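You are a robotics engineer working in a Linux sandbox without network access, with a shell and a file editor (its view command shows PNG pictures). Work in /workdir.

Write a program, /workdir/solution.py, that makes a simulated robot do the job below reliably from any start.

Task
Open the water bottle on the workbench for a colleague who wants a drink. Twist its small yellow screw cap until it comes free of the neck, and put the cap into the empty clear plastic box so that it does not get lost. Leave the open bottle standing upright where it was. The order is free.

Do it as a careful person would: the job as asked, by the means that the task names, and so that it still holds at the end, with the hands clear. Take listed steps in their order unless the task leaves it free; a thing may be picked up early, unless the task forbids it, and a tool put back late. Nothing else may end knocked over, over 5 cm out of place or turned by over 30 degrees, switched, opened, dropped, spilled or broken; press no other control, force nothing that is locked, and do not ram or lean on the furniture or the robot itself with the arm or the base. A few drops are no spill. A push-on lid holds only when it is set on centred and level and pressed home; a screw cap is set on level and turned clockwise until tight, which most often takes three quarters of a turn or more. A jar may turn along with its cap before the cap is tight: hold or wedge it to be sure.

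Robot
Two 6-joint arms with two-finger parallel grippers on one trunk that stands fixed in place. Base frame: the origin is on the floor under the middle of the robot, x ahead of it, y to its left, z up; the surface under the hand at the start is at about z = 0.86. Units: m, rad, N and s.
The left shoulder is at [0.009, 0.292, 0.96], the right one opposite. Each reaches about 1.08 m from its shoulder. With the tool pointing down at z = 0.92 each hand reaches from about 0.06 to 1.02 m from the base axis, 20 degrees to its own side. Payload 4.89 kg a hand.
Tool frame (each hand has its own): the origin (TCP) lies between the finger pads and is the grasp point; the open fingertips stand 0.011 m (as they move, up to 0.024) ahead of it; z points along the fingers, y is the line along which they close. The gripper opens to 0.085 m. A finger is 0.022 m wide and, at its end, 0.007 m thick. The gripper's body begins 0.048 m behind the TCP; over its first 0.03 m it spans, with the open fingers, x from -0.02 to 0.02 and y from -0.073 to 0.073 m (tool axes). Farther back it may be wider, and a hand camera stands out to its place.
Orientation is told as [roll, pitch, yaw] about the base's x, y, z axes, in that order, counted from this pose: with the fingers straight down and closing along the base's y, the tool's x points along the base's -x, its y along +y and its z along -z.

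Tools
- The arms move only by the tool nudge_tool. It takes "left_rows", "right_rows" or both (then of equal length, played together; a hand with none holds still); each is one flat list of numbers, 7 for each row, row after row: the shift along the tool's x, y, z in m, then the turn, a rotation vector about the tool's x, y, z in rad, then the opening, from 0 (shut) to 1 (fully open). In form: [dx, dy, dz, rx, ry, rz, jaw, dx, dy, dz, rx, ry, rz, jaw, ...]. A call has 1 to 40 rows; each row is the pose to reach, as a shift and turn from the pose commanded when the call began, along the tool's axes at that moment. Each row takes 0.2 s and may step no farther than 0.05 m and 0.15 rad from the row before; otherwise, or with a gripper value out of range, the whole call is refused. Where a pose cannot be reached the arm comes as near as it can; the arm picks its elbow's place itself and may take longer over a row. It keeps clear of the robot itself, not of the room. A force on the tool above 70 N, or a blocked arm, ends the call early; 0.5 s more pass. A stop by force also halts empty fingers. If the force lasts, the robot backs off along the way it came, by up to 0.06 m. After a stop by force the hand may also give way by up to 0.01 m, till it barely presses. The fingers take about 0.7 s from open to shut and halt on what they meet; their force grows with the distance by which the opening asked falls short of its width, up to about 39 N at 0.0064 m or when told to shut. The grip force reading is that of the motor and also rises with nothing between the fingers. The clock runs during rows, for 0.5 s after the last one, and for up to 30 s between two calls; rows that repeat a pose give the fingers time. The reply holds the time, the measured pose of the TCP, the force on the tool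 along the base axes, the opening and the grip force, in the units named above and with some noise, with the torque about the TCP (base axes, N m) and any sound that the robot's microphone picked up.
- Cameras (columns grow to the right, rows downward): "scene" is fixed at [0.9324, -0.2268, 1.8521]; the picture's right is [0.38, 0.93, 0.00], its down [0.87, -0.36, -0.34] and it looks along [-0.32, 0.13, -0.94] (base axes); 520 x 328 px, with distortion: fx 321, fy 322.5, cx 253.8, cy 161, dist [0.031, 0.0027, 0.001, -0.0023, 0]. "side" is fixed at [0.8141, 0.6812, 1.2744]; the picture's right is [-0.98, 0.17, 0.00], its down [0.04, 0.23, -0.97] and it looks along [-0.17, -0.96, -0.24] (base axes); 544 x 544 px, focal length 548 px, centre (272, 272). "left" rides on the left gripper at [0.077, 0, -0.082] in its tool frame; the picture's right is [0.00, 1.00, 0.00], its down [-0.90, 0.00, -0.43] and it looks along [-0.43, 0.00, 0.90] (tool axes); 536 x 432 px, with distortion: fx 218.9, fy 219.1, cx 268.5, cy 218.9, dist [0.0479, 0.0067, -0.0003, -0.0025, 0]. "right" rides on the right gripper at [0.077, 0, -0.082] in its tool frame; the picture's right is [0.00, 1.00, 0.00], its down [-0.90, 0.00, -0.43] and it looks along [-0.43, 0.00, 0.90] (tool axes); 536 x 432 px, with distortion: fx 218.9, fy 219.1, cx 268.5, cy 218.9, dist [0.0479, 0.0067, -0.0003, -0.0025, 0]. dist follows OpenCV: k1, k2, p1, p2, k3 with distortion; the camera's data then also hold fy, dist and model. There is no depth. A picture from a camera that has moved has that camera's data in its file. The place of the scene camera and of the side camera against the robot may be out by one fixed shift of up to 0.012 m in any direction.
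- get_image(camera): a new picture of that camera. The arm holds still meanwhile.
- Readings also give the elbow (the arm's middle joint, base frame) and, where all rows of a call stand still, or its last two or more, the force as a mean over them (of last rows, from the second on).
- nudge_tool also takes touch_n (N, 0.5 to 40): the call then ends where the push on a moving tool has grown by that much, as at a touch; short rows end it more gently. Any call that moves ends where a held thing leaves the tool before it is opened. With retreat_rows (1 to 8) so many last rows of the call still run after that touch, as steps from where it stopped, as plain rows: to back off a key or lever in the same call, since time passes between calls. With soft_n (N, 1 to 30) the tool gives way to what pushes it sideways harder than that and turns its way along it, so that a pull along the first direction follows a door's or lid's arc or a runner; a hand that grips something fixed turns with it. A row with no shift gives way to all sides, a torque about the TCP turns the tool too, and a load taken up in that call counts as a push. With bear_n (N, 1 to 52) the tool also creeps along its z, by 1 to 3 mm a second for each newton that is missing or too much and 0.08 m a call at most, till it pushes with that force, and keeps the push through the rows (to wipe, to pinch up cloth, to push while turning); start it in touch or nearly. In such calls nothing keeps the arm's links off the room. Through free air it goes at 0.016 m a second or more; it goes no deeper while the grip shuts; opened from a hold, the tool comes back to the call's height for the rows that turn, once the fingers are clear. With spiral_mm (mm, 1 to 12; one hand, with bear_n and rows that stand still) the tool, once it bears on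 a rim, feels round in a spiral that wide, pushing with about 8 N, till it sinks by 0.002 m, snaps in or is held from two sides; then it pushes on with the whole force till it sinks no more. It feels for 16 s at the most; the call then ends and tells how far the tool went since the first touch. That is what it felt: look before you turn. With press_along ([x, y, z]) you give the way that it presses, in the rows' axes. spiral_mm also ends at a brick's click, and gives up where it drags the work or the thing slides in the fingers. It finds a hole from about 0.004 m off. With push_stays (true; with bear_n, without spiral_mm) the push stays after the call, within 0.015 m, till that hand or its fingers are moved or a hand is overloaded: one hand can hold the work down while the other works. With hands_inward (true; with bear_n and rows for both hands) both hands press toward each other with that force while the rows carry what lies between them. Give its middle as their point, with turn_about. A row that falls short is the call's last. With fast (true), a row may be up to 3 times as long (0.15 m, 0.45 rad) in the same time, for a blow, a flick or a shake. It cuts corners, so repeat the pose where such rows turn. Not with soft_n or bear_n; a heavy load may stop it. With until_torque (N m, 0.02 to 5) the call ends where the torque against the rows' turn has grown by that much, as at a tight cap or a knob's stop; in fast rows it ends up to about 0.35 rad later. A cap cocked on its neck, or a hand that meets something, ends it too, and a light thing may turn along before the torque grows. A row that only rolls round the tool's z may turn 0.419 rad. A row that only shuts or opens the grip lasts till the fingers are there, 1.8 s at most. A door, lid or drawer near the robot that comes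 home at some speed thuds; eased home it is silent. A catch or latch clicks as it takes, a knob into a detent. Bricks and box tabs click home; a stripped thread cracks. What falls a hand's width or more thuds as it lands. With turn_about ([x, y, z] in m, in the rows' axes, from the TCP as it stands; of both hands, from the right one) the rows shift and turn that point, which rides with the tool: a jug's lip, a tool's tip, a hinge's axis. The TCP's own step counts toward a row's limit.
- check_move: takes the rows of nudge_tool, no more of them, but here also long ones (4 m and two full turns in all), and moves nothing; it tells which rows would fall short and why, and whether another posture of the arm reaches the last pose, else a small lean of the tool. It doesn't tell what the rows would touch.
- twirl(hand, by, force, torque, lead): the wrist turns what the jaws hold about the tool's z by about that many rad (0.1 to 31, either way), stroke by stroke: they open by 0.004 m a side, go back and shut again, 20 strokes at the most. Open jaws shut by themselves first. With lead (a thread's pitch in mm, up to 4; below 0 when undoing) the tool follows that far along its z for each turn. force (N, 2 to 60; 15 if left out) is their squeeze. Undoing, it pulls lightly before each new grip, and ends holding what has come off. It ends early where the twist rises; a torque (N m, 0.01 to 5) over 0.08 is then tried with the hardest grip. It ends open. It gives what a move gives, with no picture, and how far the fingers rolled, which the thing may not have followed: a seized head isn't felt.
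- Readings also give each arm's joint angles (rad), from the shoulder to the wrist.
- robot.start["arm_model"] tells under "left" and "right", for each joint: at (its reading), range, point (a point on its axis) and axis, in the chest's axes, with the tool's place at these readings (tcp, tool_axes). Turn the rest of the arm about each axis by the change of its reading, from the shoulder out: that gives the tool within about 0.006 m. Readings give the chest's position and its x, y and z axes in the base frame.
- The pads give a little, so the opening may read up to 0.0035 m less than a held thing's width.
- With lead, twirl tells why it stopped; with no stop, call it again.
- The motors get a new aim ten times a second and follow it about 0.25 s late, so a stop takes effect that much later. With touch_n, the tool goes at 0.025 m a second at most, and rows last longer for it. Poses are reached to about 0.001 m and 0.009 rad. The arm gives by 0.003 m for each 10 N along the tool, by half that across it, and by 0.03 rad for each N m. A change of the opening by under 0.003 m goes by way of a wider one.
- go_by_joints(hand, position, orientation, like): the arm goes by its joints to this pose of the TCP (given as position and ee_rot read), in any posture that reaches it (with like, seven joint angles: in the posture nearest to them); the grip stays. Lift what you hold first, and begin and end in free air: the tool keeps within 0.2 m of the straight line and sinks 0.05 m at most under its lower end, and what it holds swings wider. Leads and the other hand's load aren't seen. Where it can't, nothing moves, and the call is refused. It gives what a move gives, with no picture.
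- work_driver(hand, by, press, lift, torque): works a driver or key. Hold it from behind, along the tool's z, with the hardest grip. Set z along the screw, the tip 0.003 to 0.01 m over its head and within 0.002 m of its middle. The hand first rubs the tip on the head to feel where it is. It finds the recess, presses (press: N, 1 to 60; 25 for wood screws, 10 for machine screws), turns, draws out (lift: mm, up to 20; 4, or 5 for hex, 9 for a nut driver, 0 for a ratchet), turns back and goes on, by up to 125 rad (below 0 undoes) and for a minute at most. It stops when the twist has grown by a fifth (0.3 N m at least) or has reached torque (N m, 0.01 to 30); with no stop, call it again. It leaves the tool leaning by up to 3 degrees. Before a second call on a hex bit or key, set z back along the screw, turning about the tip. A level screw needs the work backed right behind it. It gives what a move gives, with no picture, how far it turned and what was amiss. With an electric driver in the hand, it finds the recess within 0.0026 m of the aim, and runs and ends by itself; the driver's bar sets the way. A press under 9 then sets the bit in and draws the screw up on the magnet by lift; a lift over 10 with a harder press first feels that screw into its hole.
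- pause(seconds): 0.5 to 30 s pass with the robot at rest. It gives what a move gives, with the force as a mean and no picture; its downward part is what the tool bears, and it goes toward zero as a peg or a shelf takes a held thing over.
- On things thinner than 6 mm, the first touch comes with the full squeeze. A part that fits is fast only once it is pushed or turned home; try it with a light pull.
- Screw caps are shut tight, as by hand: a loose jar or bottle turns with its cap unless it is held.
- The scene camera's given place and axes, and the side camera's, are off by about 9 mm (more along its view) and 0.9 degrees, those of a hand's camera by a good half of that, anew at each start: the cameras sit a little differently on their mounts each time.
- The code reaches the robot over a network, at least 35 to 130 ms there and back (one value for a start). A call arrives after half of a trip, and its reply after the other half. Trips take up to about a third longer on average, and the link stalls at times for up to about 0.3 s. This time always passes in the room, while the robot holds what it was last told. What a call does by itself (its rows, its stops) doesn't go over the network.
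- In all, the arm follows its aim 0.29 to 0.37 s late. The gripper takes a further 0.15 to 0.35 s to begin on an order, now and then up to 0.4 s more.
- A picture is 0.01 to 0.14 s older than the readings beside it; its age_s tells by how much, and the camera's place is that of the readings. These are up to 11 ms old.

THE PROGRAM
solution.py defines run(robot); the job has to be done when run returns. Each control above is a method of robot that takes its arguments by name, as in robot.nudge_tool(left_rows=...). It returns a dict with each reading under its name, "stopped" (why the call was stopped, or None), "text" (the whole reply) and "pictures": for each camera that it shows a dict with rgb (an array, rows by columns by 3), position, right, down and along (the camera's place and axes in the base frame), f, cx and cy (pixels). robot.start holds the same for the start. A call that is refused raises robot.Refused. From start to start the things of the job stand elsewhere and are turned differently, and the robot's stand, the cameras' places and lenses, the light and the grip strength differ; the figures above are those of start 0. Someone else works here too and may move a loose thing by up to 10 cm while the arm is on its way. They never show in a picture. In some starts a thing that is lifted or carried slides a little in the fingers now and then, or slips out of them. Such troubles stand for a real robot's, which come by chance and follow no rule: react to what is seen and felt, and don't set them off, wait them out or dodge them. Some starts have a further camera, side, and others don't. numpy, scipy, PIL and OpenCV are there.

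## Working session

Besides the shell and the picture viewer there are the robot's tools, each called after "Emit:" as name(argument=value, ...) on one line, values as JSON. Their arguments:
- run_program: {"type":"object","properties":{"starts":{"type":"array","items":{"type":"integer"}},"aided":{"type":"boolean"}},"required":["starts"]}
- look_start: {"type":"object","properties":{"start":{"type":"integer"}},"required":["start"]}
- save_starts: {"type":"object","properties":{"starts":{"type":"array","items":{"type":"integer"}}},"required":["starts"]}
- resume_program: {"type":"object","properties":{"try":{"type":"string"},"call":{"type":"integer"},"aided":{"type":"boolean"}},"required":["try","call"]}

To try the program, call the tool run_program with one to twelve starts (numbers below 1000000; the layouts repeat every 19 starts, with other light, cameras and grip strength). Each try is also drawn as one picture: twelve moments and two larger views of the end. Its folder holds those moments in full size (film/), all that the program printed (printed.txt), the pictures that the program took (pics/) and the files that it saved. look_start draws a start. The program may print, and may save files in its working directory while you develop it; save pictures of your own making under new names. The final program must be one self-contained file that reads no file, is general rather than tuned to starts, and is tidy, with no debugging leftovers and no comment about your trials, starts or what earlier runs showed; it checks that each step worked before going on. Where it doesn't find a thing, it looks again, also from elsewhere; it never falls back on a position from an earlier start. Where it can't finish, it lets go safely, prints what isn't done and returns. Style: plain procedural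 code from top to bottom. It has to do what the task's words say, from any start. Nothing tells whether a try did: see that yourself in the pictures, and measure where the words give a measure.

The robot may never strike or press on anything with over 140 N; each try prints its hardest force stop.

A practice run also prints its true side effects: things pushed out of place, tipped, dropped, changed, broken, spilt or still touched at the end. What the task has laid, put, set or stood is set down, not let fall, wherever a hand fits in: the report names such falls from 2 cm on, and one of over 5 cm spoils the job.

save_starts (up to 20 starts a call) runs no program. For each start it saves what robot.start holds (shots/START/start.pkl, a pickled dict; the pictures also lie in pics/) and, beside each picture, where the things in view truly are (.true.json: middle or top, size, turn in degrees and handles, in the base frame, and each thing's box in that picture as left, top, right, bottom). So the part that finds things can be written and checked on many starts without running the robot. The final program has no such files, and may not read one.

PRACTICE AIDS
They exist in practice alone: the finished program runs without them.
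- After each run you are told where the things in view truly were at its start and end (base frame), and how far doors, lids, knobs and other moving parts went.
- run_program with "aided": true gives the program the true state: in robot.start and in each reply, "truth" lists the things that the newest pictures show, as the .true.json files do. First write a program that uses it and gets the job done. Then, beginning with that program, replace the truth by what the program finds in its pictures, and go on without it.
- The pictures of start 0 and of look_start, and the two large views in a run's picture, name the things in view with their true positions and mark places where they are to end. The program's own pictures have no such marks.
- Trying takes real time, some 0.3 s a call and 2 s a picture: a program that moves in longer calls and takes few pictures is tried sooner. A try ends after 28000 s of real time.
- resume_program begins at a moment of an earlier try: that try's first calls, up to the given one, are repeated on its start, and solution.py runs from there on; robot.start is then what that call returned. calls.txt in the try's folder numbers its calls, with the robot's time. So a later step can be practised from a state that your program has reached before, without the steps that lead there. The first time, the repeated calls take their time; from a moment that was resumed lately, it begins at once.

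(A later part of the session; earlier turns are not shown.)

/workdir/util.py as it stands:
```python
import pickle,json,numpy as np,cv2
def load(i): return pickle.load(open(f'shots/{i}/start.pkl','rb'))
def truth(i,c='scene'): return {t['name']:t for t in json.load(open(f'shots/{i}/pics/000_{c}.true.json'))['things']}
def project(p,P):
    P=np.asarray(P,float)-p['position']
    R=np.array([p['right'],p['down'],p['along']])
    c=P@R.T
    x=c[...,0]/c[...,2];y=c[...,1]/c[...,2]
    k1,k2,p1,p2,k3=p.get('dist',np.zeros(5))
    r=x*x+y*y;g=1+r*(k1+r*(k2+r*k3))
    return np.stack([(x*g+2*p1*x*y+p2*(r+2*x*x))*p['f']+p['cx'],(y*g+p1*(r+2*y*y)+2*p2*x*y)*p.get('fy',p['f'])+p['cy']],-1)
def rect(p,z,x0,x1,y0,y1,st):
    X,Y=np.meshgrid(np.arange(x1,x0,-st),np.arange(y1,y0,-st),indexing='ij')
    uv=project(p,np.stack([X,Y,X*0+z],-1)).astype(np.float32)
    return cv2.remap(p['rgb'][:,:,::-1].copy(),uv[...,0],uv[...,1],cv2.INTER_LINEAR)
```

View /workdir/m1.png

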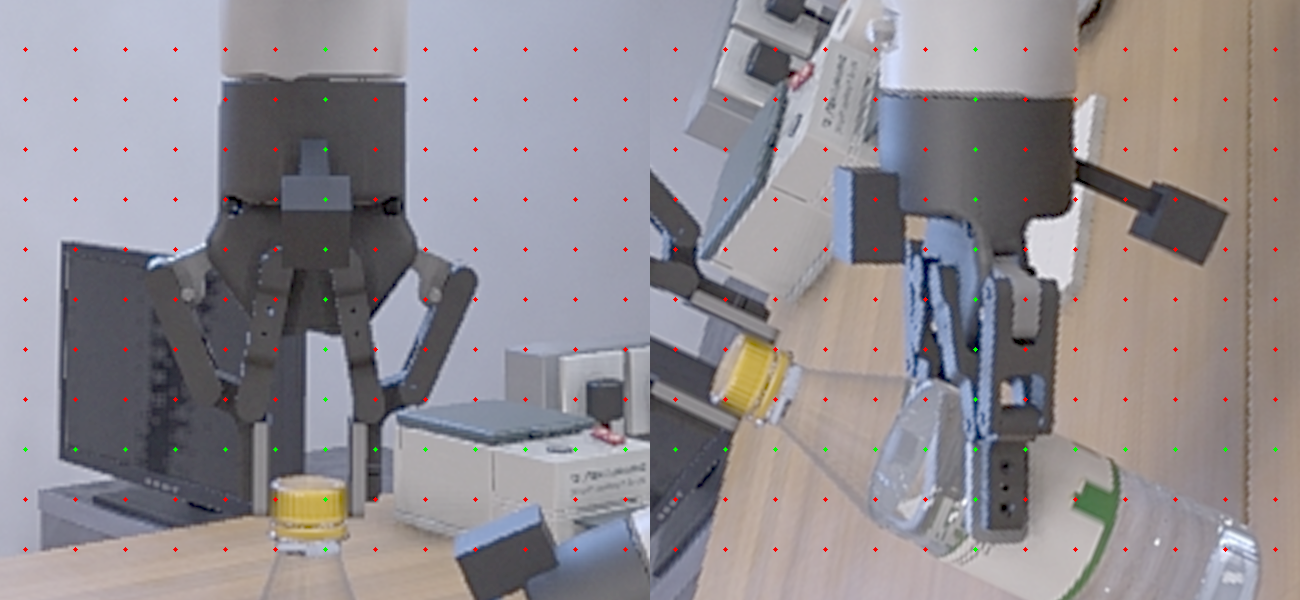

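```bash
cd /workdir; cat > vis.py <<'E'
import cv2
import numpy as np

TABLE = 0.86
BOTTLE_HEIGHT, CAP_RADIUS, CAP_HEIGHT, COLLAR = 0.216, 0.0152, 0.013, 0.006
BOX_HALF, BOX_HEIGHT, RIM_WIDTH = np.array([0.066, 0.087]), 0.066, 0.008


def lens(picture):
    matrix = np.array([[picture["f"], 0, picture["cx"]], [0, picture.get("fy", picture["f"]), picture["cy"]], [0, 0, 1]])
    axes = np.array([picture["right"], picture["down"], picture["along"]])
    return matrix, np.array(picture.get("dist", np.zeros(5)), float), axes


def to_pixels(picture, points):
    matrix, (k1, k2, p1, p2, k3), axes = lens(picture)
    local = (points - picture["position"]) @ axes.T
    depth = np.maximum(local[..., 2], 1e-3)
    x, y = np.clip(local[..., 0] / depth, -3, 3), np.clip(local[..., 1] / depth, -3, 3)
    r = x * x + y * y
    gain = 1 + r * (k1 + r * (k2 + r * k3))
    u = x * gain + 2 * p1 * x * y + p2 * (r + 2 * x * x)
    v = y * gain + 2 * p2 * x * y + p1 * (r + 2 * y * y)
    return (np.stack([u, v], -1) * np.diag(matrix)[:2] + matrix[:2, 2] - 0.5).astype(np.float32)


def to_level(picture, pixel, z):
    matrix, dist, axes = lens(picture)
    ray = np.append(cv2.undistortPoints(np.array([[pixel]], float) + 0.5, matrix, dist), 1) @ axes
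    return picture["position"] + ray * (z - picture["position"][2]) / min(ray[2], -1e-3)


def against_wood(picture):
    rgb = cv2.GaussianBlur(picture["rgb"].astype(np.float32), (0, 0), 0.6)
    r, g, b = cv2.split(rgb)
    wood = (r > 70) & (r > 1.08 * g) & (g > 1.1 * b) & (b > 0.4 * r)
    return rgb / np.median(rgb[wood] if wood.any() else rgb.reshape(-1, 3) + 1, axis=0)


def middle_of(outline):
    m = cv2.moments(outline)
    return np.array([m["m10"], m["m01"]]) / max(m["m00"], 1e-6)


def cap_outline(picture, middle, height):
    a = np.linspace(0, 2 * np.pi, 24, endpoint=False)
    ring = CAP_RADIUS * np.column_stack([np.cos(a), np.sin(a), 0 * a])
    half = np.array([0, 0, height / 2])
    return cv2.convexHull(to_pixels(picture, middle + np.vstack([ring + half, ring - half])))


def cap_sightings(picture, top, height):
    r, g, b = cv2.split(against_wood(picture))
    yellow, red = g - b, r / np.maximum(g, 0.05)
    found = []
    for least in (0.12, 0.22, 0.35, 0.5):
        for least_red in (0.7, 0.92):
            mask = ((yellow > least) & (red > least_red) & (red < 1.25)).astype(np.uint8)
            mask = cv2.morphologyEx(mask, cv2.MORPH_OPEN, np.ones((2, 2), np.uint8))
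            count, labels, stats, _ = cv2.connectedComponentsWithStats(mask, connectivity=4)
            for k in 1 + np.flatnonzero((stats[1:, 4] > 25) & (stats[1:, 4] < 9000)):
                x, y, w, h, area = stats[k]
                rows, columns = np.nonzero(labels[y:y + h, x:x + w] == k)
                rows, columns = rows + y, columns + x
                pixels = np.column_stack([columns, rows])
                blob = cv2.convexHull(np.vstack([pixels + d for d in ((.4, 0), (-.4, 0), (0, .4), (0, -.4))]).astype(np.float32))
                seen = middle_of(blob)
                place = to_level(picture, seen, top - height / 2)
                if np.hypot(place[0], place[1]) > 1.3:
                    continue
                offset = middle_of(cap_outline(picture, place, height)) - seen
                place = to_level(picture, seen - offset, top - height / 2)
                outline = cap_outline(picture, place, height)
                shared = cv2.intersectConvexConvex(blob, outline)[0]
                size = cv2.contourArea(blob)
                fit = shared / (size + cv2.contourArea(outline) - shared)
                full = min(1.0, area / size / 0.85)
                hue = np.interp(np.median(red[rows, columns]), [0.8, 0.94, 1.15, 1.25], [0.6, 1, 1, 0.6])
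                vivid = np.interp(np.percentile(yellow[rows, columns], 80), [0.1, 0.35], [0.6, 1])
                found.append((fit * full * hue * vivid, place[:2]))
    found.sort(key=lambda s: -s[0])
    kept = []
    for score, place in found:
        if score > 0.3 and all(np.linalg.norm(place - p) > 0.02 for _, p in kept):
            kept.append((score, place))
    return kept


def box_sighting(picture, around, reach, step=0.003):
    r, g, b = cv2.split(against_wood(picture))
    n = int((reach + 0.12) / step)
    u, v = np.meshgrid(np.arange(-n, n + 1) * step, np.arange(-n, n + 1) * step)
    pixels = to_pixels(picture, np.dstack([around[0] + u, around[1] + v, np.full(u.shape, TABLE + BOX_HEIGHT)]))
    level = cv2.remap(np.log(b + 0.1), pixels[..., 0], pixels[..., 1], cv2.INTER_LINEAR, borderValue=np.nan)
    hidden = (~(level > np.log(0.7))).astype(np.float32)
    level = cv2.GaussianBlur(np.nan_to_num(level, nan=-1), (0, 0), 0.6)
    half = np.rint((BOX_HALF - RIM_WIDTH / 2) / step).astype(int)
    off = int(round(RIM_WIDTH / step))
    inside = np.hypot(u, v) < reach
    best = (0.0, None)
    for degrees in range(0, 180, 4):
        spin = cv2.getRotationMatrix2D((n, n), degrees, 1)
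        turned = cv2.warpAffine(level, spin, level.shape)
        sides = []
        for axis in (0, 1):
            length = 2 * half[1 - axis] - 2 * off + 1
            for sign in (1, -1):
                outer = turned - np.roll(turned, -sign * off, 1 - axis)
                inner = turned - np.roll(turned, sign * off, 1 - axis)
                ridge = np.clip(np.minimum(outer / 0.15, inner / 0.06), 0, 1)
                ridge = cv2.blur(ridge, (length, 1) if axis else (1, length))
                sides.append(np.roll(ridge, -sign * half[axis], 1 - axis))
        score = np.mean(np.sqrt(np.maximum(sides, 0)), axis=0) ** 2 * inside
        row, column = np.unravel_index(score.argmax(), score.shape)
        if score[row, column] > best[0]:
            place = cv2.invertAffineTransform(spin) @ [column, row, 1]
            best = (score[row, column], np.array([*(around + (place - n) * step), np.radians(degrees)]))
    return best
E
cat > tcap.py <<'E'
from util import *
from vis import *
import time
np.set_printoptions(precision=2,suppress=True,linewidth=200)
st={c:[] for c in ['scene','left','right']}
t0=time.time()
for i in range(59):
    s=load(i);t=truth(i);tr=np.array(t['lid']['centre'][:2])
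    for c in st:
        S=cap_sightings(s['pictures'][c],1.076,0.019)
        good=max([a for a,p in S if np.linalg.norm(p-tr)<0.04],default=0);bad=max([a for a,p in S if np.linalg.norm(p-tr)>=0.04],default=0)
        err=min([np.linalg.norm(p-tr) for a,p in S],default=1)
        st[c].append((good,bad,err))
print(time.time()-t0)
for c in st:
    a=np.array(st[c]);print(c,'good',np.percentile(a[:,0],[0,5,25,50,95]),'bad',np.percentile(a[:,1],[50,75,95,100]),'err mm',1000*np.percentile(a[a[:,0]>0,2],[50,95,100]))
a=np.array([st[c] for c in st])
for i in range(59):
    if a[0,i,0]<0.7 or a[:,i,1].max()>0.65: print(i,a[:,i,0],a[:,i,1])
E
python3 tcap.py
cat > tbox.py <<'E'
from util import *
from vis import *
import time
np.set_printoptions(precision=2,suppress=True,linewidth=200)
res=[]
t0=time.time()
for i in range(59):
    s=load(i);t=truth(i);tr=np.array(t['plastic box']['centre'][:2]);yaw=t['plastic box']['yaw']
    row=[]
    for c in ['scene','left','right']:
        sc,b=box_sighting(s['pictures'][c],np.array([0.65,0.0]),0.62)
        row.append((sc,1000*np.linalg.norm(b[:2]-tr),(np.degrees(b[2])-yaw+90)%180-90))
    res.append(row)
res=np.array(res);print(time.time()-t0)
for k in range(3):
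    r=res[:,k];ok=r[:,1]<45
    print(k,ok.sum(),'score',np.percentile(r[ok,0],[0,5,25,50,95]),'err',np.percentile(r[ok,1],[50,95,100]),'yaw',np.percentile(abs(r[ok,2]),[50,95,100]),'bad',np.sort(r[~ok,0])[-8:])
print([(i,res[i,0]) for i in range(59) if res[i,0,0]<0.7])
E
python3 tbox.py
```

```text
7.7510998249053955
scene good [0.52 0.84 0.9  0.92 0.96] bad [0.48 0.49 0.53 0.55] err mm [10.57 27.01 29.63]
left good [0.   0.   0.   0.81 0.95] bad [0.5  0.52 0.54 0.58] err mm [ 7.01 19.99 26.39]
right good [0.   0.   0.5  0.9  0.95] bad [0.49 0.51 0.54 0.56] err mm [ 7.38 15.28 16.1 ]
56 [0.52 0.81 0.94] [0.48 0.49 0.49]
69.373215675354
0 59 score [0.47 0.51 0.7  0.86 1.  ] err [12.78 30.5  31.14] yaw [1. 4. 5.] bad []
1 51 score [0.25 0.28 0.38 0.49 0.87] err [ 8.75 23.9  38.59] yaw [ 2.  5. 88.] bad [0.25 0.25 0.27 0.31 0.33 0.33 0.34 0.38]
2 43 score [0.22 0.26 0.37 0.44 0.88] err [ 8.64 22.98 38.82] yaw [ 1.  4. 89.] bad [0.29 0.29 0.3  0.31 0.31 0.31 0.34 0.35]
[(2, array([ 0.66, 23.44, -2.  ])), (6, array([ 0.62, 12.77, -2.  ])), (11, array([ 0.65,  6.71, -1.  ])), (20, array([ 0.57, 11.64, -3.  ])), (22, array([0.6 , 4.48, 1.  ])), (24, array([ 0.47, 31.14,  1.  ])), (26, array([ 0.68, 18.94, -1.  ])), (31, array([ 0.53, 12.26, -4.  ])), (35, array([ 0.49, 11.83, -1.  ])), (39, array([ 0.66, 12.65,  1.  ])), (45, array([ 0.47, 28.78, -5.  ])), (46, array([0.62, 6.75, 4.  ])), (48, array([0.69, 2.57, 2.  ])), (49, array([ 0.57, 12.56, -1.  ])), (56, array([ 0.51, 18.87, -4.  ]))]
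```

```bash
cd /workdir; cat > tprof.py <<'E'
from util import *
from vis import *
np.set_printoptions(precision=2,suppress=True,linewidth=220)
P=[[],[]];W=[]
for i in range(59):
    s=load(i);t=truth(i);tr=np.array(t['plastic box']['centre'][:2]);p=s['pictures']['scene']
    sc,b=box_sighting(p,tr,0.05,0.0015)
    u,v=np.meshgrid(np.arange(-120,121)*0.001,np.arange(-120,121)*0.001)
    c,sn=np.cos(b[2]),np.sin(b[2])
    px=to_pixels(p,np.dstack([b[0]+c*u-sn*v,b[1]+sn*u+c*v,u*0+0.926]))
    L=cv2.remap(np.log(against_wood(p)[...,2]+0.1),px[...,0],px[...,1],cv2.INTER_LINEAR)
    a,bb=L[60:180].mean(0),L[:,80:160].mean(1)
    P[0].append(a);P[1].append(bb)
    W.append([(170+a[170:195].argmax()-45-a[45:70].argmax())/2,(192+bb[192:215].argmax()-25-bb[25:48].argmax())/2,sc])
for k,r in ((0,range(50,76,2)),(1,range(70,96,2))):
    m=np.median(P[k],0);m=(m+m[::-1])/2;print(list(r),m[120+np.array(r)])
print(np.percentile(W,[0,5,50,95,100],axis=0))
E
python3 tprof.py
```

```text
[50, 52, 54, 56, 58, 60, 62, 64, 66, 68, 70, 72, 74] [0.53 0.52 0.5  0.54 0.63 0.72 0.74 0.66 0.48 0.28 0.14 0.09 0.07]
[70, 72, 74, 76, 78, 80, 82, 84, 86, 88, 90, 92, 94] [0.53 0.52 0.5  0.5  0.59 0.69 0.75 0.72 0.58 0.35 0.17 0.05 0.01]
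[[54.5  76.5   0.54]
 [59.75 80.2   0.82]
 [61.5  82.5   1.  ]
 [62.55 84.    1.  ]
 [63.5  84.    1.  ]]
```

```bash
cd /workdir; python3 - <<'E'
s=open('vis.py').read()
i=s.index('def box_sighting')
s=s[:i]+'''def match_rim(picture, blue, around, reach, step, yaws):
    n = int((reach + 0.125) / step)
    u, v = np.meshgrid(np.arange(-n, n + 1) * step, np.arange(-n, n + 1) * step)
    pixels = to_pixels(picture, np.dstack([around[0] + u, around[1] + v, np.full(u.shape, TABLE + BOX_HEIGHT)]))
    level = cv2.remap(blue, pixels[..., 0], pixels[..., 1], cv2.INTER_LINEAR, borderValue=-1)
    level = cv2.GaussianBlur(level, (0, 0), 0.0012 / step)
    half = np.rint((BOX_HALF - RIM_WIDTH / 2) / step).astype(int)
    off = int(round(RIM_WIDTH / step))
    within = np.hypot(u, v) < reach
    best = (0.0, np.array([*around, 0.0]))
    for yaw in yaws:
        spin = cv2.getRotationMatrix2D((n, n), np.degrees(yaw), 1)
        turned = cv2.warpAffine(level, spin, level.shape)
        score = 0
        for axis in (0, 1):
            length = 2 * (half[1 - axis] - off) + 1
            for sign in (1, -1):
                outer = turned - np.roll(turned, -sign * off, 1 - axis)
                inner = turned - np.roll(turned, sign * off, 1 - axis)
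                ridge = np.clip(np.minimum(outer / 0.15, inner / 0.06), 0, 1)
                ridge = np.maximum(ridge, 0.8 * cv2.dilate(ridge, np.ones((3, 1) if axis else (1, 3))))
                side = cv2.blur(ridge, (length, 1) if axis else (1, length))
                score = score + np.roll(np.sqrt(np.maximum(side, 0)), -sign * half[axis], 1 - axis) / 4
        score = score ** 2 * within
        row, column = np.unravel_index(score.argmax(), score.shape)
        if score[row, column] > best[0]:
            place = cv2.invertAffineTransform(spin) @ [column, row, 1]
            best = (score[row, column], np.array([*(around + (place - n) * step), yaw]))
    return best


def box_sighting(picture, around, reach):
    blue = np.log(against_wood(picture)[..., 2] + 0.1)
    _, box = match_rim(picture, blue, around, reach, 0.00412, np.radians(np.arange(0, 180, 5)))
    return match_rim(picture, blue, box[:2], 0.015, 0.00206, box[2] + np.radians(np.arange(-6, 7, 1.5)))
'''
open('vis.py','w').write(s)
E
python3 tbox.py
cat > tbox2.py <<'E'
from util import *
from vis import *
np.set_printoptions(precision=2,suppress=True,linewidth=200)
out=[];tiles=[]
for i in range(59):
    s=load(i);t=truth(i);tr=np.array(t['plastic box']['centre'])
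    for c in ['scene','left','right']:
        p=dict(s['pictures'][c]);im=p['rgb'].copy()
        a=np.linspace(0,6.28,20);h=to_pixels(p,tr+np.column_stack([0.14*np.cos(a),0.14*np.sin(a),0*a+0.02]))
        cv2.fillConvexPoly(im,cv2.convexHull(h.astype(np.int32)),(150,120,85));p['rgb']=im
        sc,b=box_sighting(p,np.array([0.65,0.0]),1.1 if c=='scene' else 0.62)
        out.append((sc,i,c,b))
out.sort(key=lambda r:-r[0])
for r in out[:24]:
    print(r);b=r[3]
    tiles.append(rect(load(r[1])['pictures'][r[2]],0.926,b[0]-0.15,b[0]+0.1501,b[1]-0.15,b[1]+0.1501,0.0015)[:200,:200])
cv2.imwrite('m1.png',np.vstack([np.hstack(tiles[i:i+8]) for i in range(0,24,8)]))
E
python3 tbox2.py
```

```text
29.37136220932007
0 59 score [0.57 0.88 0.99 1.   1.  ] err [12.75 28.9  30.41] yaw [0.5 2.  2. ] bad []
1 42 score [0.29 0.41 0.58 0.67 0.98] err [ 7.76 16.77 28.14] yaw [0.75 2.   2.5 ] bad [0.4  0.4  0.41 0.41 0.41 0.42 0.43 0.49]
2 35 score [0.35 0.38 0.48 0.55 0.98] err [ 8.53 21.86 24.16] yaw [ 1.    2.65 88.5 ] bad [0.36 0.36 0.38 0.39 0.39 0.39 0.4  0.42]
[(2, array([ 0.69, 20.92, -1.  ])), (35, array([ 0.57, 14.18,  0.  ]))]
(np.float32(0.91604096), 22, 'scene', array([ 0.52, -0.68,  1.57]))
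(np.float32(0.7906677), 24, 'scene', array([ 0.73, -0.94,  1.52]))
(np.float32(0.69635576), 26, 'scene', array([ 0.75, -0.91,  1.54]))
(np.float32(0.6911513), 23, 'scene', array([ 0.73, -0.9 ,  1.54]))
(np.float32(0.6379533), 46, 'scene', array([ 0.73, -0.95,  1.54]))
(np.float32(0.636342), 15, 'scene', array([ 0.73, -0.92,  1.49]))
(np.float32(0.5803455), 36, 'scene', array([ 0.73, -0.92,  1.48]))
(np.float32(0.5696023), 55, 'scene', array([ 0.72, -0.95,  1.52]))
(np.float32(0.5115054), 18, 'scene', array([0.48, 0.99, 0.  ]))
(np.float32(0.4919524), 32, 'left', array([0.27, 0.06, 0.  ]))
(np.float32(0.46993315), 37, 'scene', array([0.51, 0.97, 0.  ]))
(np.float32(0.43800578), 21, 'right', array([0.29, 0.06, 1.57]))
(np.float32(0.43441415), 10, 'right', array([0.33, 0.05, 1.52]))
(np.float32(0.43299794), 27, 'scene', array([-0.18,  0.12,  3.05]))
(np.float32(0.42845553), 54, 'scene', array([-0.01, -0.32,  0.11]))
(np.float32(0.42718264), 31, 'left', array([0.31, 0.25, 1.57]))
(np.float32(0.42714992), 21, 'left', array([0.26, 0.32, 0.  ]))
(np.float32(0.42712873), 44, 'scene', array([ 0.24, -0.66,  1.13]))
(np.float32(0.42583376), 7, 'left', array([0.34, 0.19, 1.57]))
(np.float32(0.42339984), 8, 'left', array([ 0.25,  0.31, -0.1 ]))
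(np.float32(0.42162314), 45, 'right', array([0.33, 0.04, 1.52]))
(np.float32(0.41642174), 57, 'left', array([0.26, 0.23, 0.  ]))
(np.float32(0.41585383), 18, 'left', array([ 0.26,  0.43, -0.05]))
(np.float32(0.4155699), 10, 'scene', array([0.12, 0.36, 1.66]))
```

View /workdir/m1.png

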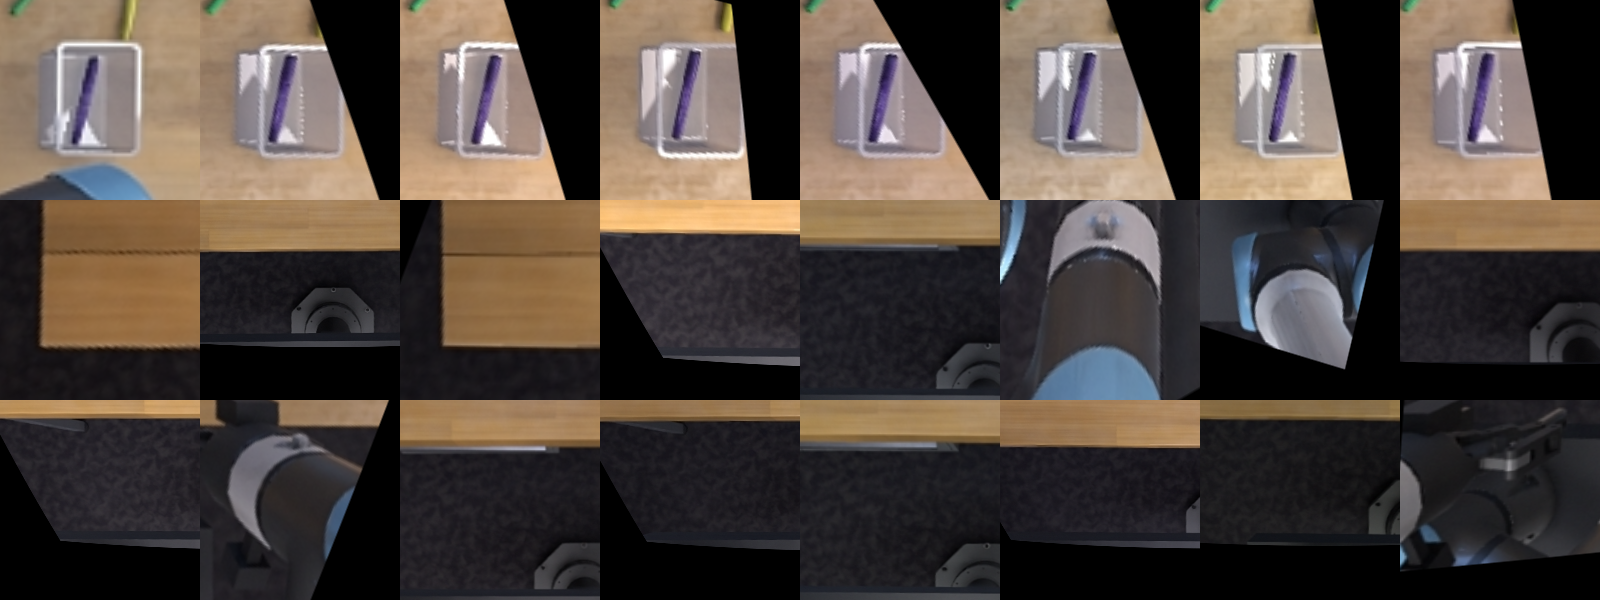

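```bash
cd /workdir; python3 -c "
from util import *
from vis import *
A=[];B=[]
for i,px in [(0,(210,8)),(3,(421,240)),(9,(421,90)),(16,(369,118)),(14,(297,24)),(6,(253,50))]:
    p=load(i)['pictures']['scene'];d=to_level(p,px,0.8)-p['position'];d/=np.linalg.norm(d)
    M=np.eye(3)-np.outer(d,d);A.append(M);B.append(M@p['position'])
print(np.linalg.lstsq(np.vstack(A),np.hstack(B),rcond=None)[0])
"
python3 - <<'E'
s=open('/workdir/vis.py').read()
s=s.replace('''def match_rim(picture, blue, around, reach, step, yaws):''','''def match_rim(picture, tones, around, reach, step, yaws, empty):''')
s=s.replace('''    level = cv2.remap(blue, pixels[..., 0], pixels[..., 1], cv2.INTER_LINEAR, borderValue=-1)
    level = cv2.GaussianBlur(level, (0, 0), 0.0012 / step)
''','''    level = cv2.remap(tones, pixels[..., 0], pixels[..., 1], cv2.INTER_LINEAR)
    blue = cv2.GaussianBlur(np.log(level[..., 2] + 0.1), (0, 0), 0.0012 / step)
    dark = (level[..., 1] < 0.62).astype(np.float32)
''')
s=s.replace("turned = cv2.warpAffine(level, spin, level.shape)","turned = cv2.warpAffine(blue, spin, blue.shape)")
s=s.replace("ridge = np.clip(np.minimum(outer / 0.15, inner / 0.06), 0, 1)","ridge = np.clip(np.minimum(outer / 0.15, inner / 0.06), 0, 1) * (turned > 0)")
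s=s.replace('''        score = score ** 2 * within
''','''        score = score ** 2 * within
        if empty:
            filled = cv2.blur(cv2.warpAffine(dark, spin, dark.shape), tuple(int(k) for k in 2 * (half - off) + 1))
            score = score * np.clip(1.2 - filled / 0.05, 0, 1)
''')
i=s.index('def box_sighting')
s=s[:i]+'''def box_sighting(picture, around, reach, empty):
    tones = against_wood(picture)
    _, box = match_rim(picture, tones, around, reach, 0.00412, np.radians(np.arange(0, 180, 5)), empty)
    return match_rim(picture, tones, box[:2], 0.015, 0.00206, box[2] + np.radians(np.arange(-6, 7, 1.5)), empty)
'''
open('/workdir/vis.py','w').write(s)
E
sed -i 's/0.62)$/0.62,True)/' tbox.py; sed -i "s/else 0.62)/else 0.62,c=='scene')/; s/print(r);b=r\[3\]/b=r[3]/; s/^out.sort.*/&;print([(round(float(r[0]),2),r[1],r[2]) for r in out[:8]])/" tbox2.py; python3 tbox.py & python3 tbox2.py; wait
```

```text
[-0.06134176  0.00466627  0.83569654]
33.86626625061035
0 57 score [0.74 0.92 0.99 1.   1.  ] err [11.94 28.92 30.41] yaw [0.5 2.  2. ] bad [0.3  0.36]
1 36 score [0.29 0.46 0.58 0.68 0.99] err [ 8.21 17.45 28.14] yaw [0.5 2.  2.5] bad [0.25 0.25 0.27 0.27 0.27 0.29 0.33 0.34]
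2 29 score [0.3  0.36 0.47 0.57 0.99] err [ 8.61 24.06 40.92] yaw [ 1.  54.  88.5] bad [0.29 0.29 0.29 0.31 0.32 0.32 0.33 0.35]
[(2, array([ 0.36, 81.7 , -6.  ])), (35, array([ 0.3 , 68.68,  5.  ]))]
[(0.34, 8, 'right'), (0.33, 28, 'right'), (0.33, 18, 'scene'), (0.32, 50, 'right'), (0.32, 22, 'scene'), (0.32, 52, 'right'), (0.31, 49, 'left'), (0.31, 21, 'left')]
```

```bash
cd /workdir; mkdir -p old; mv kin.py motion.py exp1.py old/; cat > p0.py <<'E'
"""Open the water bottle and lay its cap into the empty clear box.

One hand holds the bottle from the side while the other unscrews the cap from above.
A pose is [x, y, z, lean x, lean y, yaw]: the tool points down, is turned by yaw about
the vertical, and then leans its fingers toward (lean x, lean y) by that vector's length.
"""
import cv2
import numpy as np
from scipy.spatial.transform import Rotation

HANDS = ("left", "right")
DOWN = np.diag([-1.0, 1.0, -1.0])
UP = np.array([0, 0, 1.0, 0, 0, 0])
FULL_OPEN, SHUT_TIPS = 0.085, 0.024
MAST = np.array([-0.06, 0.0])
PARK = {"left": np.array([0.38, 0.5, 1.27, 0, 0, 0]), "right": np.array([0.38, -0.5, 1.27, 0, 0, 0])}

TABLE = 0.86
WORK_MIDDLE, WORK_RADIUS = np.array([0.65, 0.0]), 0.62
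BOTTLE_RADIUS, CAP_TOP = 0.032, TABLE + 0.216
CAP_RADIUS, CAP_HEIGHT, COLLAR_HEIGHT = 0.0152, 0.013, 0.006
BOX_HALF, BOX_HEIGHT, BOX_FLOOR, RIM_WIDTH = np.array([0.066, 0.087]), 0.066, 0.002, 0.008

HOLD_HEIGHT, HOLD_LEAN = TABLE + 0.11, np.radians(65)
GRIP_OVER_CAP = 0.011
CAP_AHEAD = GRIP_OVER_CAP + CAP_HEIGHT / 2


class Trouble(Exception):
    """A step did not work out."""


E
cat > p2.py <<'E'


# ---------------------------------------------------------------- arm geometry and planning

def other(hand):
    return HANDS[1 - HANDS.index(hand)]


def heading(angle):
    return np.stack([np.cos(angle), np.sin(angle)], -1)


def bearing_to(arm, place):
    return np.arctan2(place[1] - arm["base"][1], place[0] - arm["base"][0])


def axes_of(poses):
    zero = 0 * poses[..., 0]
    lean = Rotation.from_rotvec(np.stack([poses[..., 4], -poses[..., 3], zero], -1))
    yaw = Rotation.from_rotvec(np.stack([zero, zero, poses[..., 5]], -1))
    return (lean * yaw).as_matrix() @ DOWN


def arm_sizes(start, hand):
    model = start["arm_model"][hand]
    chest = np.array(start["chest position"])
    points, axes = np.array(model["point"]) + chest, np.array(model["axis"])
    link = (points[6] - points[5]) @ axes[5]
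    wrist = points[5] + link * axes[5]
    return {"base": points[0], "link": abs(link),
            "upper": np.linalg.norm(np.cross(points[3] - points[1], axes[1])),
            "fore": np.linalg.norm(np.cross(points[4] - points[3], axes[1])),
            "tool": np.linalg.norm(model["tcp"] + chest - wrist),
            "side": (wrist - points[0]) @ axes[1], "shoulder": (points[1] - points[0]) @ axes[1]}


def hand_balls(width):
    """Balls (x, y, z, radius) in the tool frame that fill the gripper, its housing and its camera."""
    pad = width / 2 + 0.002
    half = np.array([[0, pad, 0.011, 0.011], [0, pad + 0.002, -0.004, 0.011], [0, pad + 0.013, -0.024, 0.016],
                     [0, pad / 2 + 0.034, -0.046, 0.015], [0, 0.055, -0.068, 0.015], [0, 0.015, -0.065, 0.022],
                     [-0.04, 0.012, -0.09, 0.021]])
    return np.vstack([half, half * [1, -1, 1, 1], [0.083, 0, -0.091, 0.022], [0.052, 0, -0.105, 0.012]])


def arm_shape(arm, poses, width=FULL_OPEN):
    """For each pose: balls that fill arm and hand, the ease of the pose (below 0: out of reach) and the wrist's roll."""
    poses = np.atleast_2d(poses)
    axes = axes_of(poses)
    tcp, along = poses[:, :3], axes[:, :, 2]
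    wrist = tcp - arm["tool"] * along
    out = wrist - arm["base"]
    swing = np.arctan2(out[:, 1], out[:, 0]) - np.arcsin(np.clip(arm["side"] / np.hypot(out[:, 0], out[:, 1]), -1, 1))
    ahead = np.column_stack([heading(swing), 0 * swing])
    across = np.cross([0, 0, 1], ahead)
    link = np.cross(along, across)
    bend = np.linalg.norm(link, axis=1)
    link /= bend[:, None] + 1e-9
    knuckle = wrist - arm["link"] * link
    fore_end = knuckle - arm["side"] * across
    far, high = np.sum((fore_end - arm["base"]) * ahead, 1), fore_end[:, 2] - arm["base"][2]
    span = np.hypot(far, high)
    rise = np.arctan2(high, far) + np.arccos(
        np.clip((span ** 2 + arm["upper"] ** 2 - arm["fore"] ** 2) / (2 * span * arm["upper"]), -1, 1))
    elbow = arm["base"] + arm["upper"] * (np.cos(rise)[:, None] * ahead + np.sin(rise)[:, None] * [0, 0, 1])
    roll = np.arctan2(-np.sum(axes[:, :, 1] * link, 1), -np.sum(axes[:, :, 0] * link, 1))
    ease = np.min([arm["upper"] + arm["fore"] - 0.004 - span, far - 0.17, 0.2 * (bend - 0.35), 0.1 * (2.9 - abs(roll))], 0)
    shoulder = arm["shoulder"] * across
    rods = [(arm["base"] + 0 * shoulder, arm["base"] + shoulder, 0.07, 2), (arm["base"] + shoulder, elbow + shoulder, 0.06, 6),
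            (elbow, fore_end, 0.048, 9), (fore_end, knuckle, 0.052, 3), (knuckle, wrist, 0.052, 3),
            (wrist, tcp - 0.11 * along, 0.042, 4)]
    hand = hand_balls(width)
    centres = [a + (b - a) * t for a, b, _, n in rods for t in np.linspace(0, 1, n)] + [tcp + axes @ b for b in hand[:, :3]]
    radii = [r for _, _, r, n in rods for _ in range(n)] + list(hand[:, 3])
    balls = np.dstack([np.stack(centres, 1), np.broadcast_to(radii, (len(poses), len(radii)))])
    return balls, ease, roll, swing


def within_roll(arm, pose):
    """The same pose, with its yaw counted so that the wrist can turn there."""
    _, _, roll, swing = arm_shape(arm, pose)
    return np.append(pose[:5], pose[5] - 2 * np.pi * np.round((pose[5] - swing[0] - roll[0]) / (2 * np.pi)))


def gap_between(balls, fixed):
    distance = np.linalg.norm(balls[..., None, :3] - fixed[..., None, :, :3], axis=-1)
    return (distance - balls[..., None, 3] - fixed[..., None, :, 3]).min((-1, -2))


def gap_to_robot(balls, other_arm):
    mast = np.linalg.norm(balls[..., :2] - MAST, axis=-1) - 0.035 - balls[..., 3]
    return np.min([mast.min(-1), gap_between(balls[:, 19:], balls[:, :8]), gap_between(balls, other_arm)], 0)


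def out_of_box(points, box):
    """How far points lie outside the middle line of the box's rim, seen from above."""
    offset = points[..., :2] - box[:2]
    local = np.stack([offset @ heading(box[2]), offset @ heading(box[2] + np.pi / 2)], -1)
    beyond = abs(local) - (BOX_HALF - RIM_WIDTH / 2 - 0.01)
    return np.linalg.norm(np.maximum(beyond, 0), axis=-1) + np.minimum(beyond.max(-1), 0) - 0.01


def gap_to_box(balls, box):
    aside = np.maximum(abs(out_of_box(balls, box)) - RIM_WIDTH / 2, 0)
    return (np.hypot(aside, np.maximum(balls[..., 2] - TABLE - BOX_HEIGHT, 0)) - balls[..., 3]).min(-1)


def gap_to_bottle(balls, bottle):
    radius = np.interp(balls[..., 2] - balls[..., 3] / 2, [CAP_TOP - 0.07, CAP_TOP - 0.025], [BOTTLE_RADIUS, 0.018])
    aside = np.maximum(np.linalg.norm(balls[..., :2] - bottle, axis=-1) - radius, 0)
    return (np.hypot(aside, np.maximum(balls[..., 2] - CAP_TOP, 0)) - balls[..., 3]).min(-1)


def gap_to_table(balls):
    return (balls[:, 8:, 2] - balls[:, 8:, 3]).min(-1) - TABLE


def steps_along(poses, step=0.035):
    way = []
    for a, b in zip(poses, poses[1:]):
        angle = np.linalg.norm(b[3:5] - a[3:5]) + abs(b[5] - a[5])
        count = int(np.ceil(max(np.linalg.norm(b[:3] - a[:3]) / step, angle / 0.12, 1)))
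        way.extend(np.linspace(a, b, count + 1)[1:])
    return np.array(way)


def plan_route(job, hand, start, goal, other_arm):
    """The shortest way with good room to spare: straight, or by one point between. None if there is none."""
    def room(poses):
        balls, ease, _, _ = arm_shape(job["arms"][hand], poses, job["widths"][hand])
        gaps = [gap_to_robot(balls, other_arm), gap_to_table(balls), np.full(len(balls), 0.03)]
        gaps += [gap_to_bottle(balls, job["bottle"])] if job["bottle"] is not None else []
        gaps += [gap_to_box(balls, job["box"])] if job["box"] is not None else []
        return np.min(gaps), ease.min()

    wanted, least_ease = room(np.array([start, goal]))
    routes = [[start, goal]]
    for share in (0, 0.25, 0.5, 0.75, 1):
        for turned in (0, 0.5, 1):
            for dx, dy in ((0, 0), (-0.12, 0), (0, 0.12), (0, -0.12), (0.12, 0)):
                for dz in (0, 0.06, 0.14):
                    xy = start[:2] + share * (goal[:2] - start[:2]) + [dx, dy]
                    via = [*xy, max(start[2], goal[2]) + dz, *(start[3:] + turned * (goal[3:] - start[3:]))]
                    routes.append([start, np.array(via), goal])
    routes.sort(key=lambda route: np.linalg.norm(np.diff(route, axis=0) * [1, 1, 1, 0.1, 0.1, 0.05], axis=1).sum())
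    best = (min(0.012, wanted - 0.002), None)
    for route in routes:
        gap, ease = room(steps_along(route, 0.02))
        if ease > min(least_ease, 0) - 0.002 and gap > best[0]:
            best = (gap, route[1:])
            if gap > wanted - 0.002:
                break
    return best[1]


def plan_hover(arm, bottle):
    """The upright pose over the cap, as high as the arm reaches, or None."""
    for height in (0.06, 0.05, 0.04, 0.035):
        pose = np.array([*bottle, CAP_TOP + height, 0, 0, 0])
        pose[5] = arm_shape(arm, pose)[3][0]
        if arm_shape(arm, pose)[1][0] > 0:
            return pose
    return None


def hold_way(bottle, bearing):
    """Three poses that lead to the hold: aloft, before the bottle, and around it."""
    hold = np.array([*bottle, HOLD_HEIGHT, *(HOLD_LEAN * heading(bearing)), bearing])
    back = np.append(-axes_of(hold)[:, 2], np.zeros(3))
    return [hold + 0.15 * back + 0.13 * UP, hold + 0.09 * back, hold + 0.004 * back]


def plan_hold(job, holder, hover):
    """The best bearing from which to hold the bottle under the other hand: (merit, bearing), or None."""
    arm, bottle = job["arms"][holder], hover[:2]
    sweep = [hover + [0, 0, -drop, 0, 0, roll] for drop in (0, hover[2] - CAP_TOP) for roll in np.arange(6) * np.pi / 3]
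    swept = arm_shape(job["arms"][other(holder)], np.array(sweep), 0.05)[0]
    above = np.vstack([swept[0], swept[6], swept[:, -2]])
    natural = bearing_to(arm, bottle)
    options = []
    for bearing in natural + np.radians(np.arange(-100, 101, 5)):
        balls, ease, _, _ = arm_shape(arm, steps_along(hold_way(bottle, bearing)))
        gap = min(gap_to_robot(balls, above).min(), gap_to_box(balls, job["box"]).min(), gap_to_table(balls).min())
        if gap > 0.012 and ease.min() > 0:
            options.append((min(gap, ease.min() + 0.015, 0.04) - 0.012 * abs(bearing - 0.7 * natural), bearing))
    return max(options, default=None)


def above_of(pose, height):
    """The pose from which a low pose is approached, halfway between straight down and along the fingers."""
    way = [0, 0, 1] - axes_of(pose)[..., 2]
    return pose + np.concatenate([height * way / way[..., 2:], 0 * way], -1)


def plan_low(job, hand, spots, width, picking=False):
    """The best pose that has the cap lie at one of the spots (the first is preferred): (merit, pose), or None."""
    arm = job["arms"][hand]
    other_arm = arm_shape(job["arms"][other(hand)], PARK[other(hand)])[0][0]
    yaws = bearing_to(arm, spots[0]) + np.radians(np.arange(-180, 180, 15))
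    best = None
    for lean in np.radians(np.arange(0, 51, 5)):
        if best is not None and best[0] > 0.026 - 0.02 * lean:
            break
        leans = lean * heading(np.radians(np.arange(0, 360 if lean else 1, 20)))
        z = TABLE + BOX_FLOOR + CAP_HEIGHT / 2 * np.cos(lean) + CAP_RADIUS * np.sin(lean)
        poses = np.array([[*spot, z, *tilt, yaw] for spot in spots for tilt in leans for yaw in yaws])
        merit = -0.02 * lean - 0.05 * np.linalg.norm(poses[:, :2] - spots[0], axis=1)
        axes = axes_of(poses)
        poses[:, :3] -= CAP_AHEAD * axes[:, :, 2]
        keep = np.flatnonzero(abs(axes[:, 2, 1]) < (0.12 if picking else 0.45))
        room = np.full(len(poses), 0.028)
        for height in (0.1, 0, 0.03, 0.06):
            if len(keep):
                balls, ease, roll, _ = arm_shape(arm, above_of(poses[keep], height), width)
                gap = np.minimum(gap_to_box(balls, job["box"]) + 0.012, gap_to_bottle(balls, job["bottle"]))
                room[keep] = np.minimum(room[keep], gap)
                merit[keep] -= 0.0003 * abs(roll)
                keep = keep[(ease > 0) & (gap > 0.015)]
        merit += room
        for k in keep[np.argsort(-merit[keep])][:40]:
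            if best is None or merit[k] > best[0]:
                balls = arm_shape(arm, np.array([poses[k], above_of(poses[k], 0.1)]), width)[0]
                if gap_to_robot(balls, other_arm).min() > 0.02:
                    best = (merit[k], poses[k])
    return best


def spots_in(box):
    return [box[:2] + u * heading(box[2]) + v * heading(box[2] + np.pi / 2)
            for u in (0, -0.02, 0.02) for v in (0, -0.02, 0.02, -0.04, 0.04)]


def choose_hands(job):
    """Which hand unscrews, its pose over the cap, and the other hand's bearing to the bottle."""
    options = []
    for twister in HANDS:
        hover = plan_hover(job["arms"][twister], job["bottle"])
        hold = None if hover is None else plan_hold(job, other(twister), hover)
        if hold is not None:
            low = plan_low(job, twister, spots_in(job["box"]), 0.044)
            merit = hold[0] + (low[0] if low else -0.1) + 0.3 * hover[2]
            options.append((merit, twister, hover, hold[1]))
    if not options:
        raise Trouble("the two hands cannot both reach the bottle")
    return max(options, key=lambda option: option[0])[1:]
E
python3 - <<'E'
s=open('/workdir/vis.py').read()
open('/workdir/p1.py','w').write("# ---------------------------------------------------------------- pictures\n\n"+s[s.index('def lens'):])
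E
cat p0.py p1.py p2.py > lib.py
cat > tplan.py <<'E'
from util import load,truth
from lib import *
import time
np.set_printoptions(precision=3,suppress=True,linewidth=200)
for i in range(19):
    s=load(i);t=truth(i)
    job=dict(arms={h:arm_sizes(s,h) for h in HANDS},bottle=np.array(t['lid']['centre'][:2]),box=np.array(t['plastic box']['centre'][:2]+[np.radians(t['plastic box']['yaw'])]),widths={h:0.085 for h in HANDS})
    t0=time.time()
    tw,hover,b=choose_hands(job);ho=other(tw)
    t1=time.time()-t0
    m=plan_hold(job,ho,hover)[0]
    low=plan_low(job,tw,spots_in(job['box']),0.044)
    A=job['arms']
    r1=plan_route(job,ho,PARK[ho],within_roll(A[ho],hold_way(job['bottle'],b)[0]),arm_shape(A[tw],hover)[0][0])
    txt=''
    if low:
        p=low[1];balls,e,roll,_=arm_shape(A[tw],p,0.044)
        job['widths'][tw]=0.032
        r2=plan_route(job,tw,hover+[0,0,0,0,0,2.4],within_roll(A[tw],above_of(p,0.1)),arm_shape(A[ho],PARK[ho])[0][0])
        txt='low %.3f lean %d roll %.1f off %.3f gapbox %.3f gapbottle %.3f route %s'%(low[0],np.degrees(np.hypot(p[3],p[4])),roll[0],np.linalg.norm(p[:2]-job['box'][:2]),gap_to_box(balls,job['box'])[0],gap_to_bottle(balls,job['bottle'])[0],r2 and len(r2))
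    print(i,tw,'hover %.3f bearing %d merit %.3f route %s'%(hover[2],np.degrees(b),m,r1 and len(r1)),txt,'t %.1f %.1f'%(t1,time.time()-t0))
print(arm_shape(A['left'],np.array([0.5,0.2,1.2,0,0,1.0]))[2:])
E
python3 tplan.py
```

```text
0 right hover 1.116 bearing -22 merit 0.025 route 1 low 0.006 lean 35 roll -0.9 off 0.010 gapbox 0.008 gapbottle 0.028 route 2 t 0.9 1.7
1 left hover 1.136 bearing -21 merit 0.023 route 1 low 0.021 lean 10 roll 1.2 off 0.003 gapbox 0.014 gapbottle 0.080 route 2 t 0.8 1.1
2 right hover 1.136 bearing 8 merit 0.023 route 2 low 0.028 lean 0 roll -0.1 off 0.000 gapbox 0.022 gapbottle 0.035 route 2 t 0.1 0.2
3 left hover 1.136 bearing 135 merit 0.015 route 1 low 0.024 lean 5 roll -0.7 off 0.021 gapbox 0.017 gapbottle 0.156 route 1 t 0.9 1.1
4 right hover 1.136 bearing -7 merit 0.020 route 2 low 0.028 lean 0 roll 0.4 off 0.000 gapbox 0.019 gapbottle 0.118 route 2 t 0.5 0.6
5 left hover 1.136 bearing -31 merit 0.020 route 2 low 0.019 lean 20 roll -1.0 off 0.017 gapbox 0.017 gapbottle 0.240 route 2 t 1.1 1.5
6 right hover 1.136 bearing -6 merit 0.020 route 2 low 0.027 lean 0 roll 0.7 off 0.000 gapbox 0.023 gapbottle 0.093 route 2 t 0.2 0.3
7 right hover 1.136 bearing 28 merit 0.021 route 2 low 0.026 lean 5 roll -0.6 off 0.002 gapbox 0.016 gapbottle 0.236 route 1 t 0.9 1.1
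8 right hover 1.136 bearing -13 merit 0.020 route 2 low 0.028 lean 0 roll 0.2 off 0.000 gapbox 0.019 gapbottle 0.097 route 2 t 0.6 0.7
9 left hover 1.136 bearing -12 merit 0.022 route 2 low 0.028 lean 0 roll 0.1 off 0.000 gapbox 0.021 gapbottle 0.038 route 2 t 0.1 0.2
10 right hover 1.136 bearing 27 merit 0.023 route 1 low 0.026 lean 5 roll 0.1 off 0.002 gapbox 0.017 gapbottle 0.189 route 2 t 0.9 1.1
11 right hover 1.136 bearing 17 merit 0.023 route 2 low 0.028 lean 0 roll 0.2 off 0.000 gapbox 0.017 gapbottle 0.098 route 2 t 0.6 0.7
12 right hover 1.136 bearing 21 merit 0.022 route 2 low 0.026 lean 5 roll 0.4 off 0.002 gapbox 0.021 gapbottle 0.029 route 2 t 0.3 0.5
13 right hover 1.136 bearing 11 merit 0.024 route 2 low 0.025 lean 0 roll 1.5 off 0.020 gapbox 0.019 gapbottle 0.028 route 2 t 0.2 0.3
14 right hover 1.136 bearing 16 merit 0.023 route 2 low 0.026 lean 0 roll -1.1 off 0.020 gapbox 0.019 gapbottle 0.031 route 2 t 0.1 0.2
15 right hover 1.136 bearing 19 merit 0.021 route 2 low 0.024 lean 5 roll 0.7 off 0.021 gapbox 0.017 gapbottle 0.140 route 2 t 0.6 0.8
16 right hover 1.136 bearing 12 merit 0.022 route 2 low 0.028 lean 0 roll -0.1 off 0.000 gapbox 0.019 gapbottle 0.121 route 2 t 0.2 0.2
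17 right hover 1.136 bearing 11 merit 0.025 route 1  t 0.7 1.4
18 left hover 1.136 bearing 18 merit 0.022 route 2 low 0.014 lean 25 roll 0.1 off 0.018 gapbox 0.012 gapbottle 0.028 route 2 t 1.2 1.8
(array([1.188]), array([-0.188]))
```

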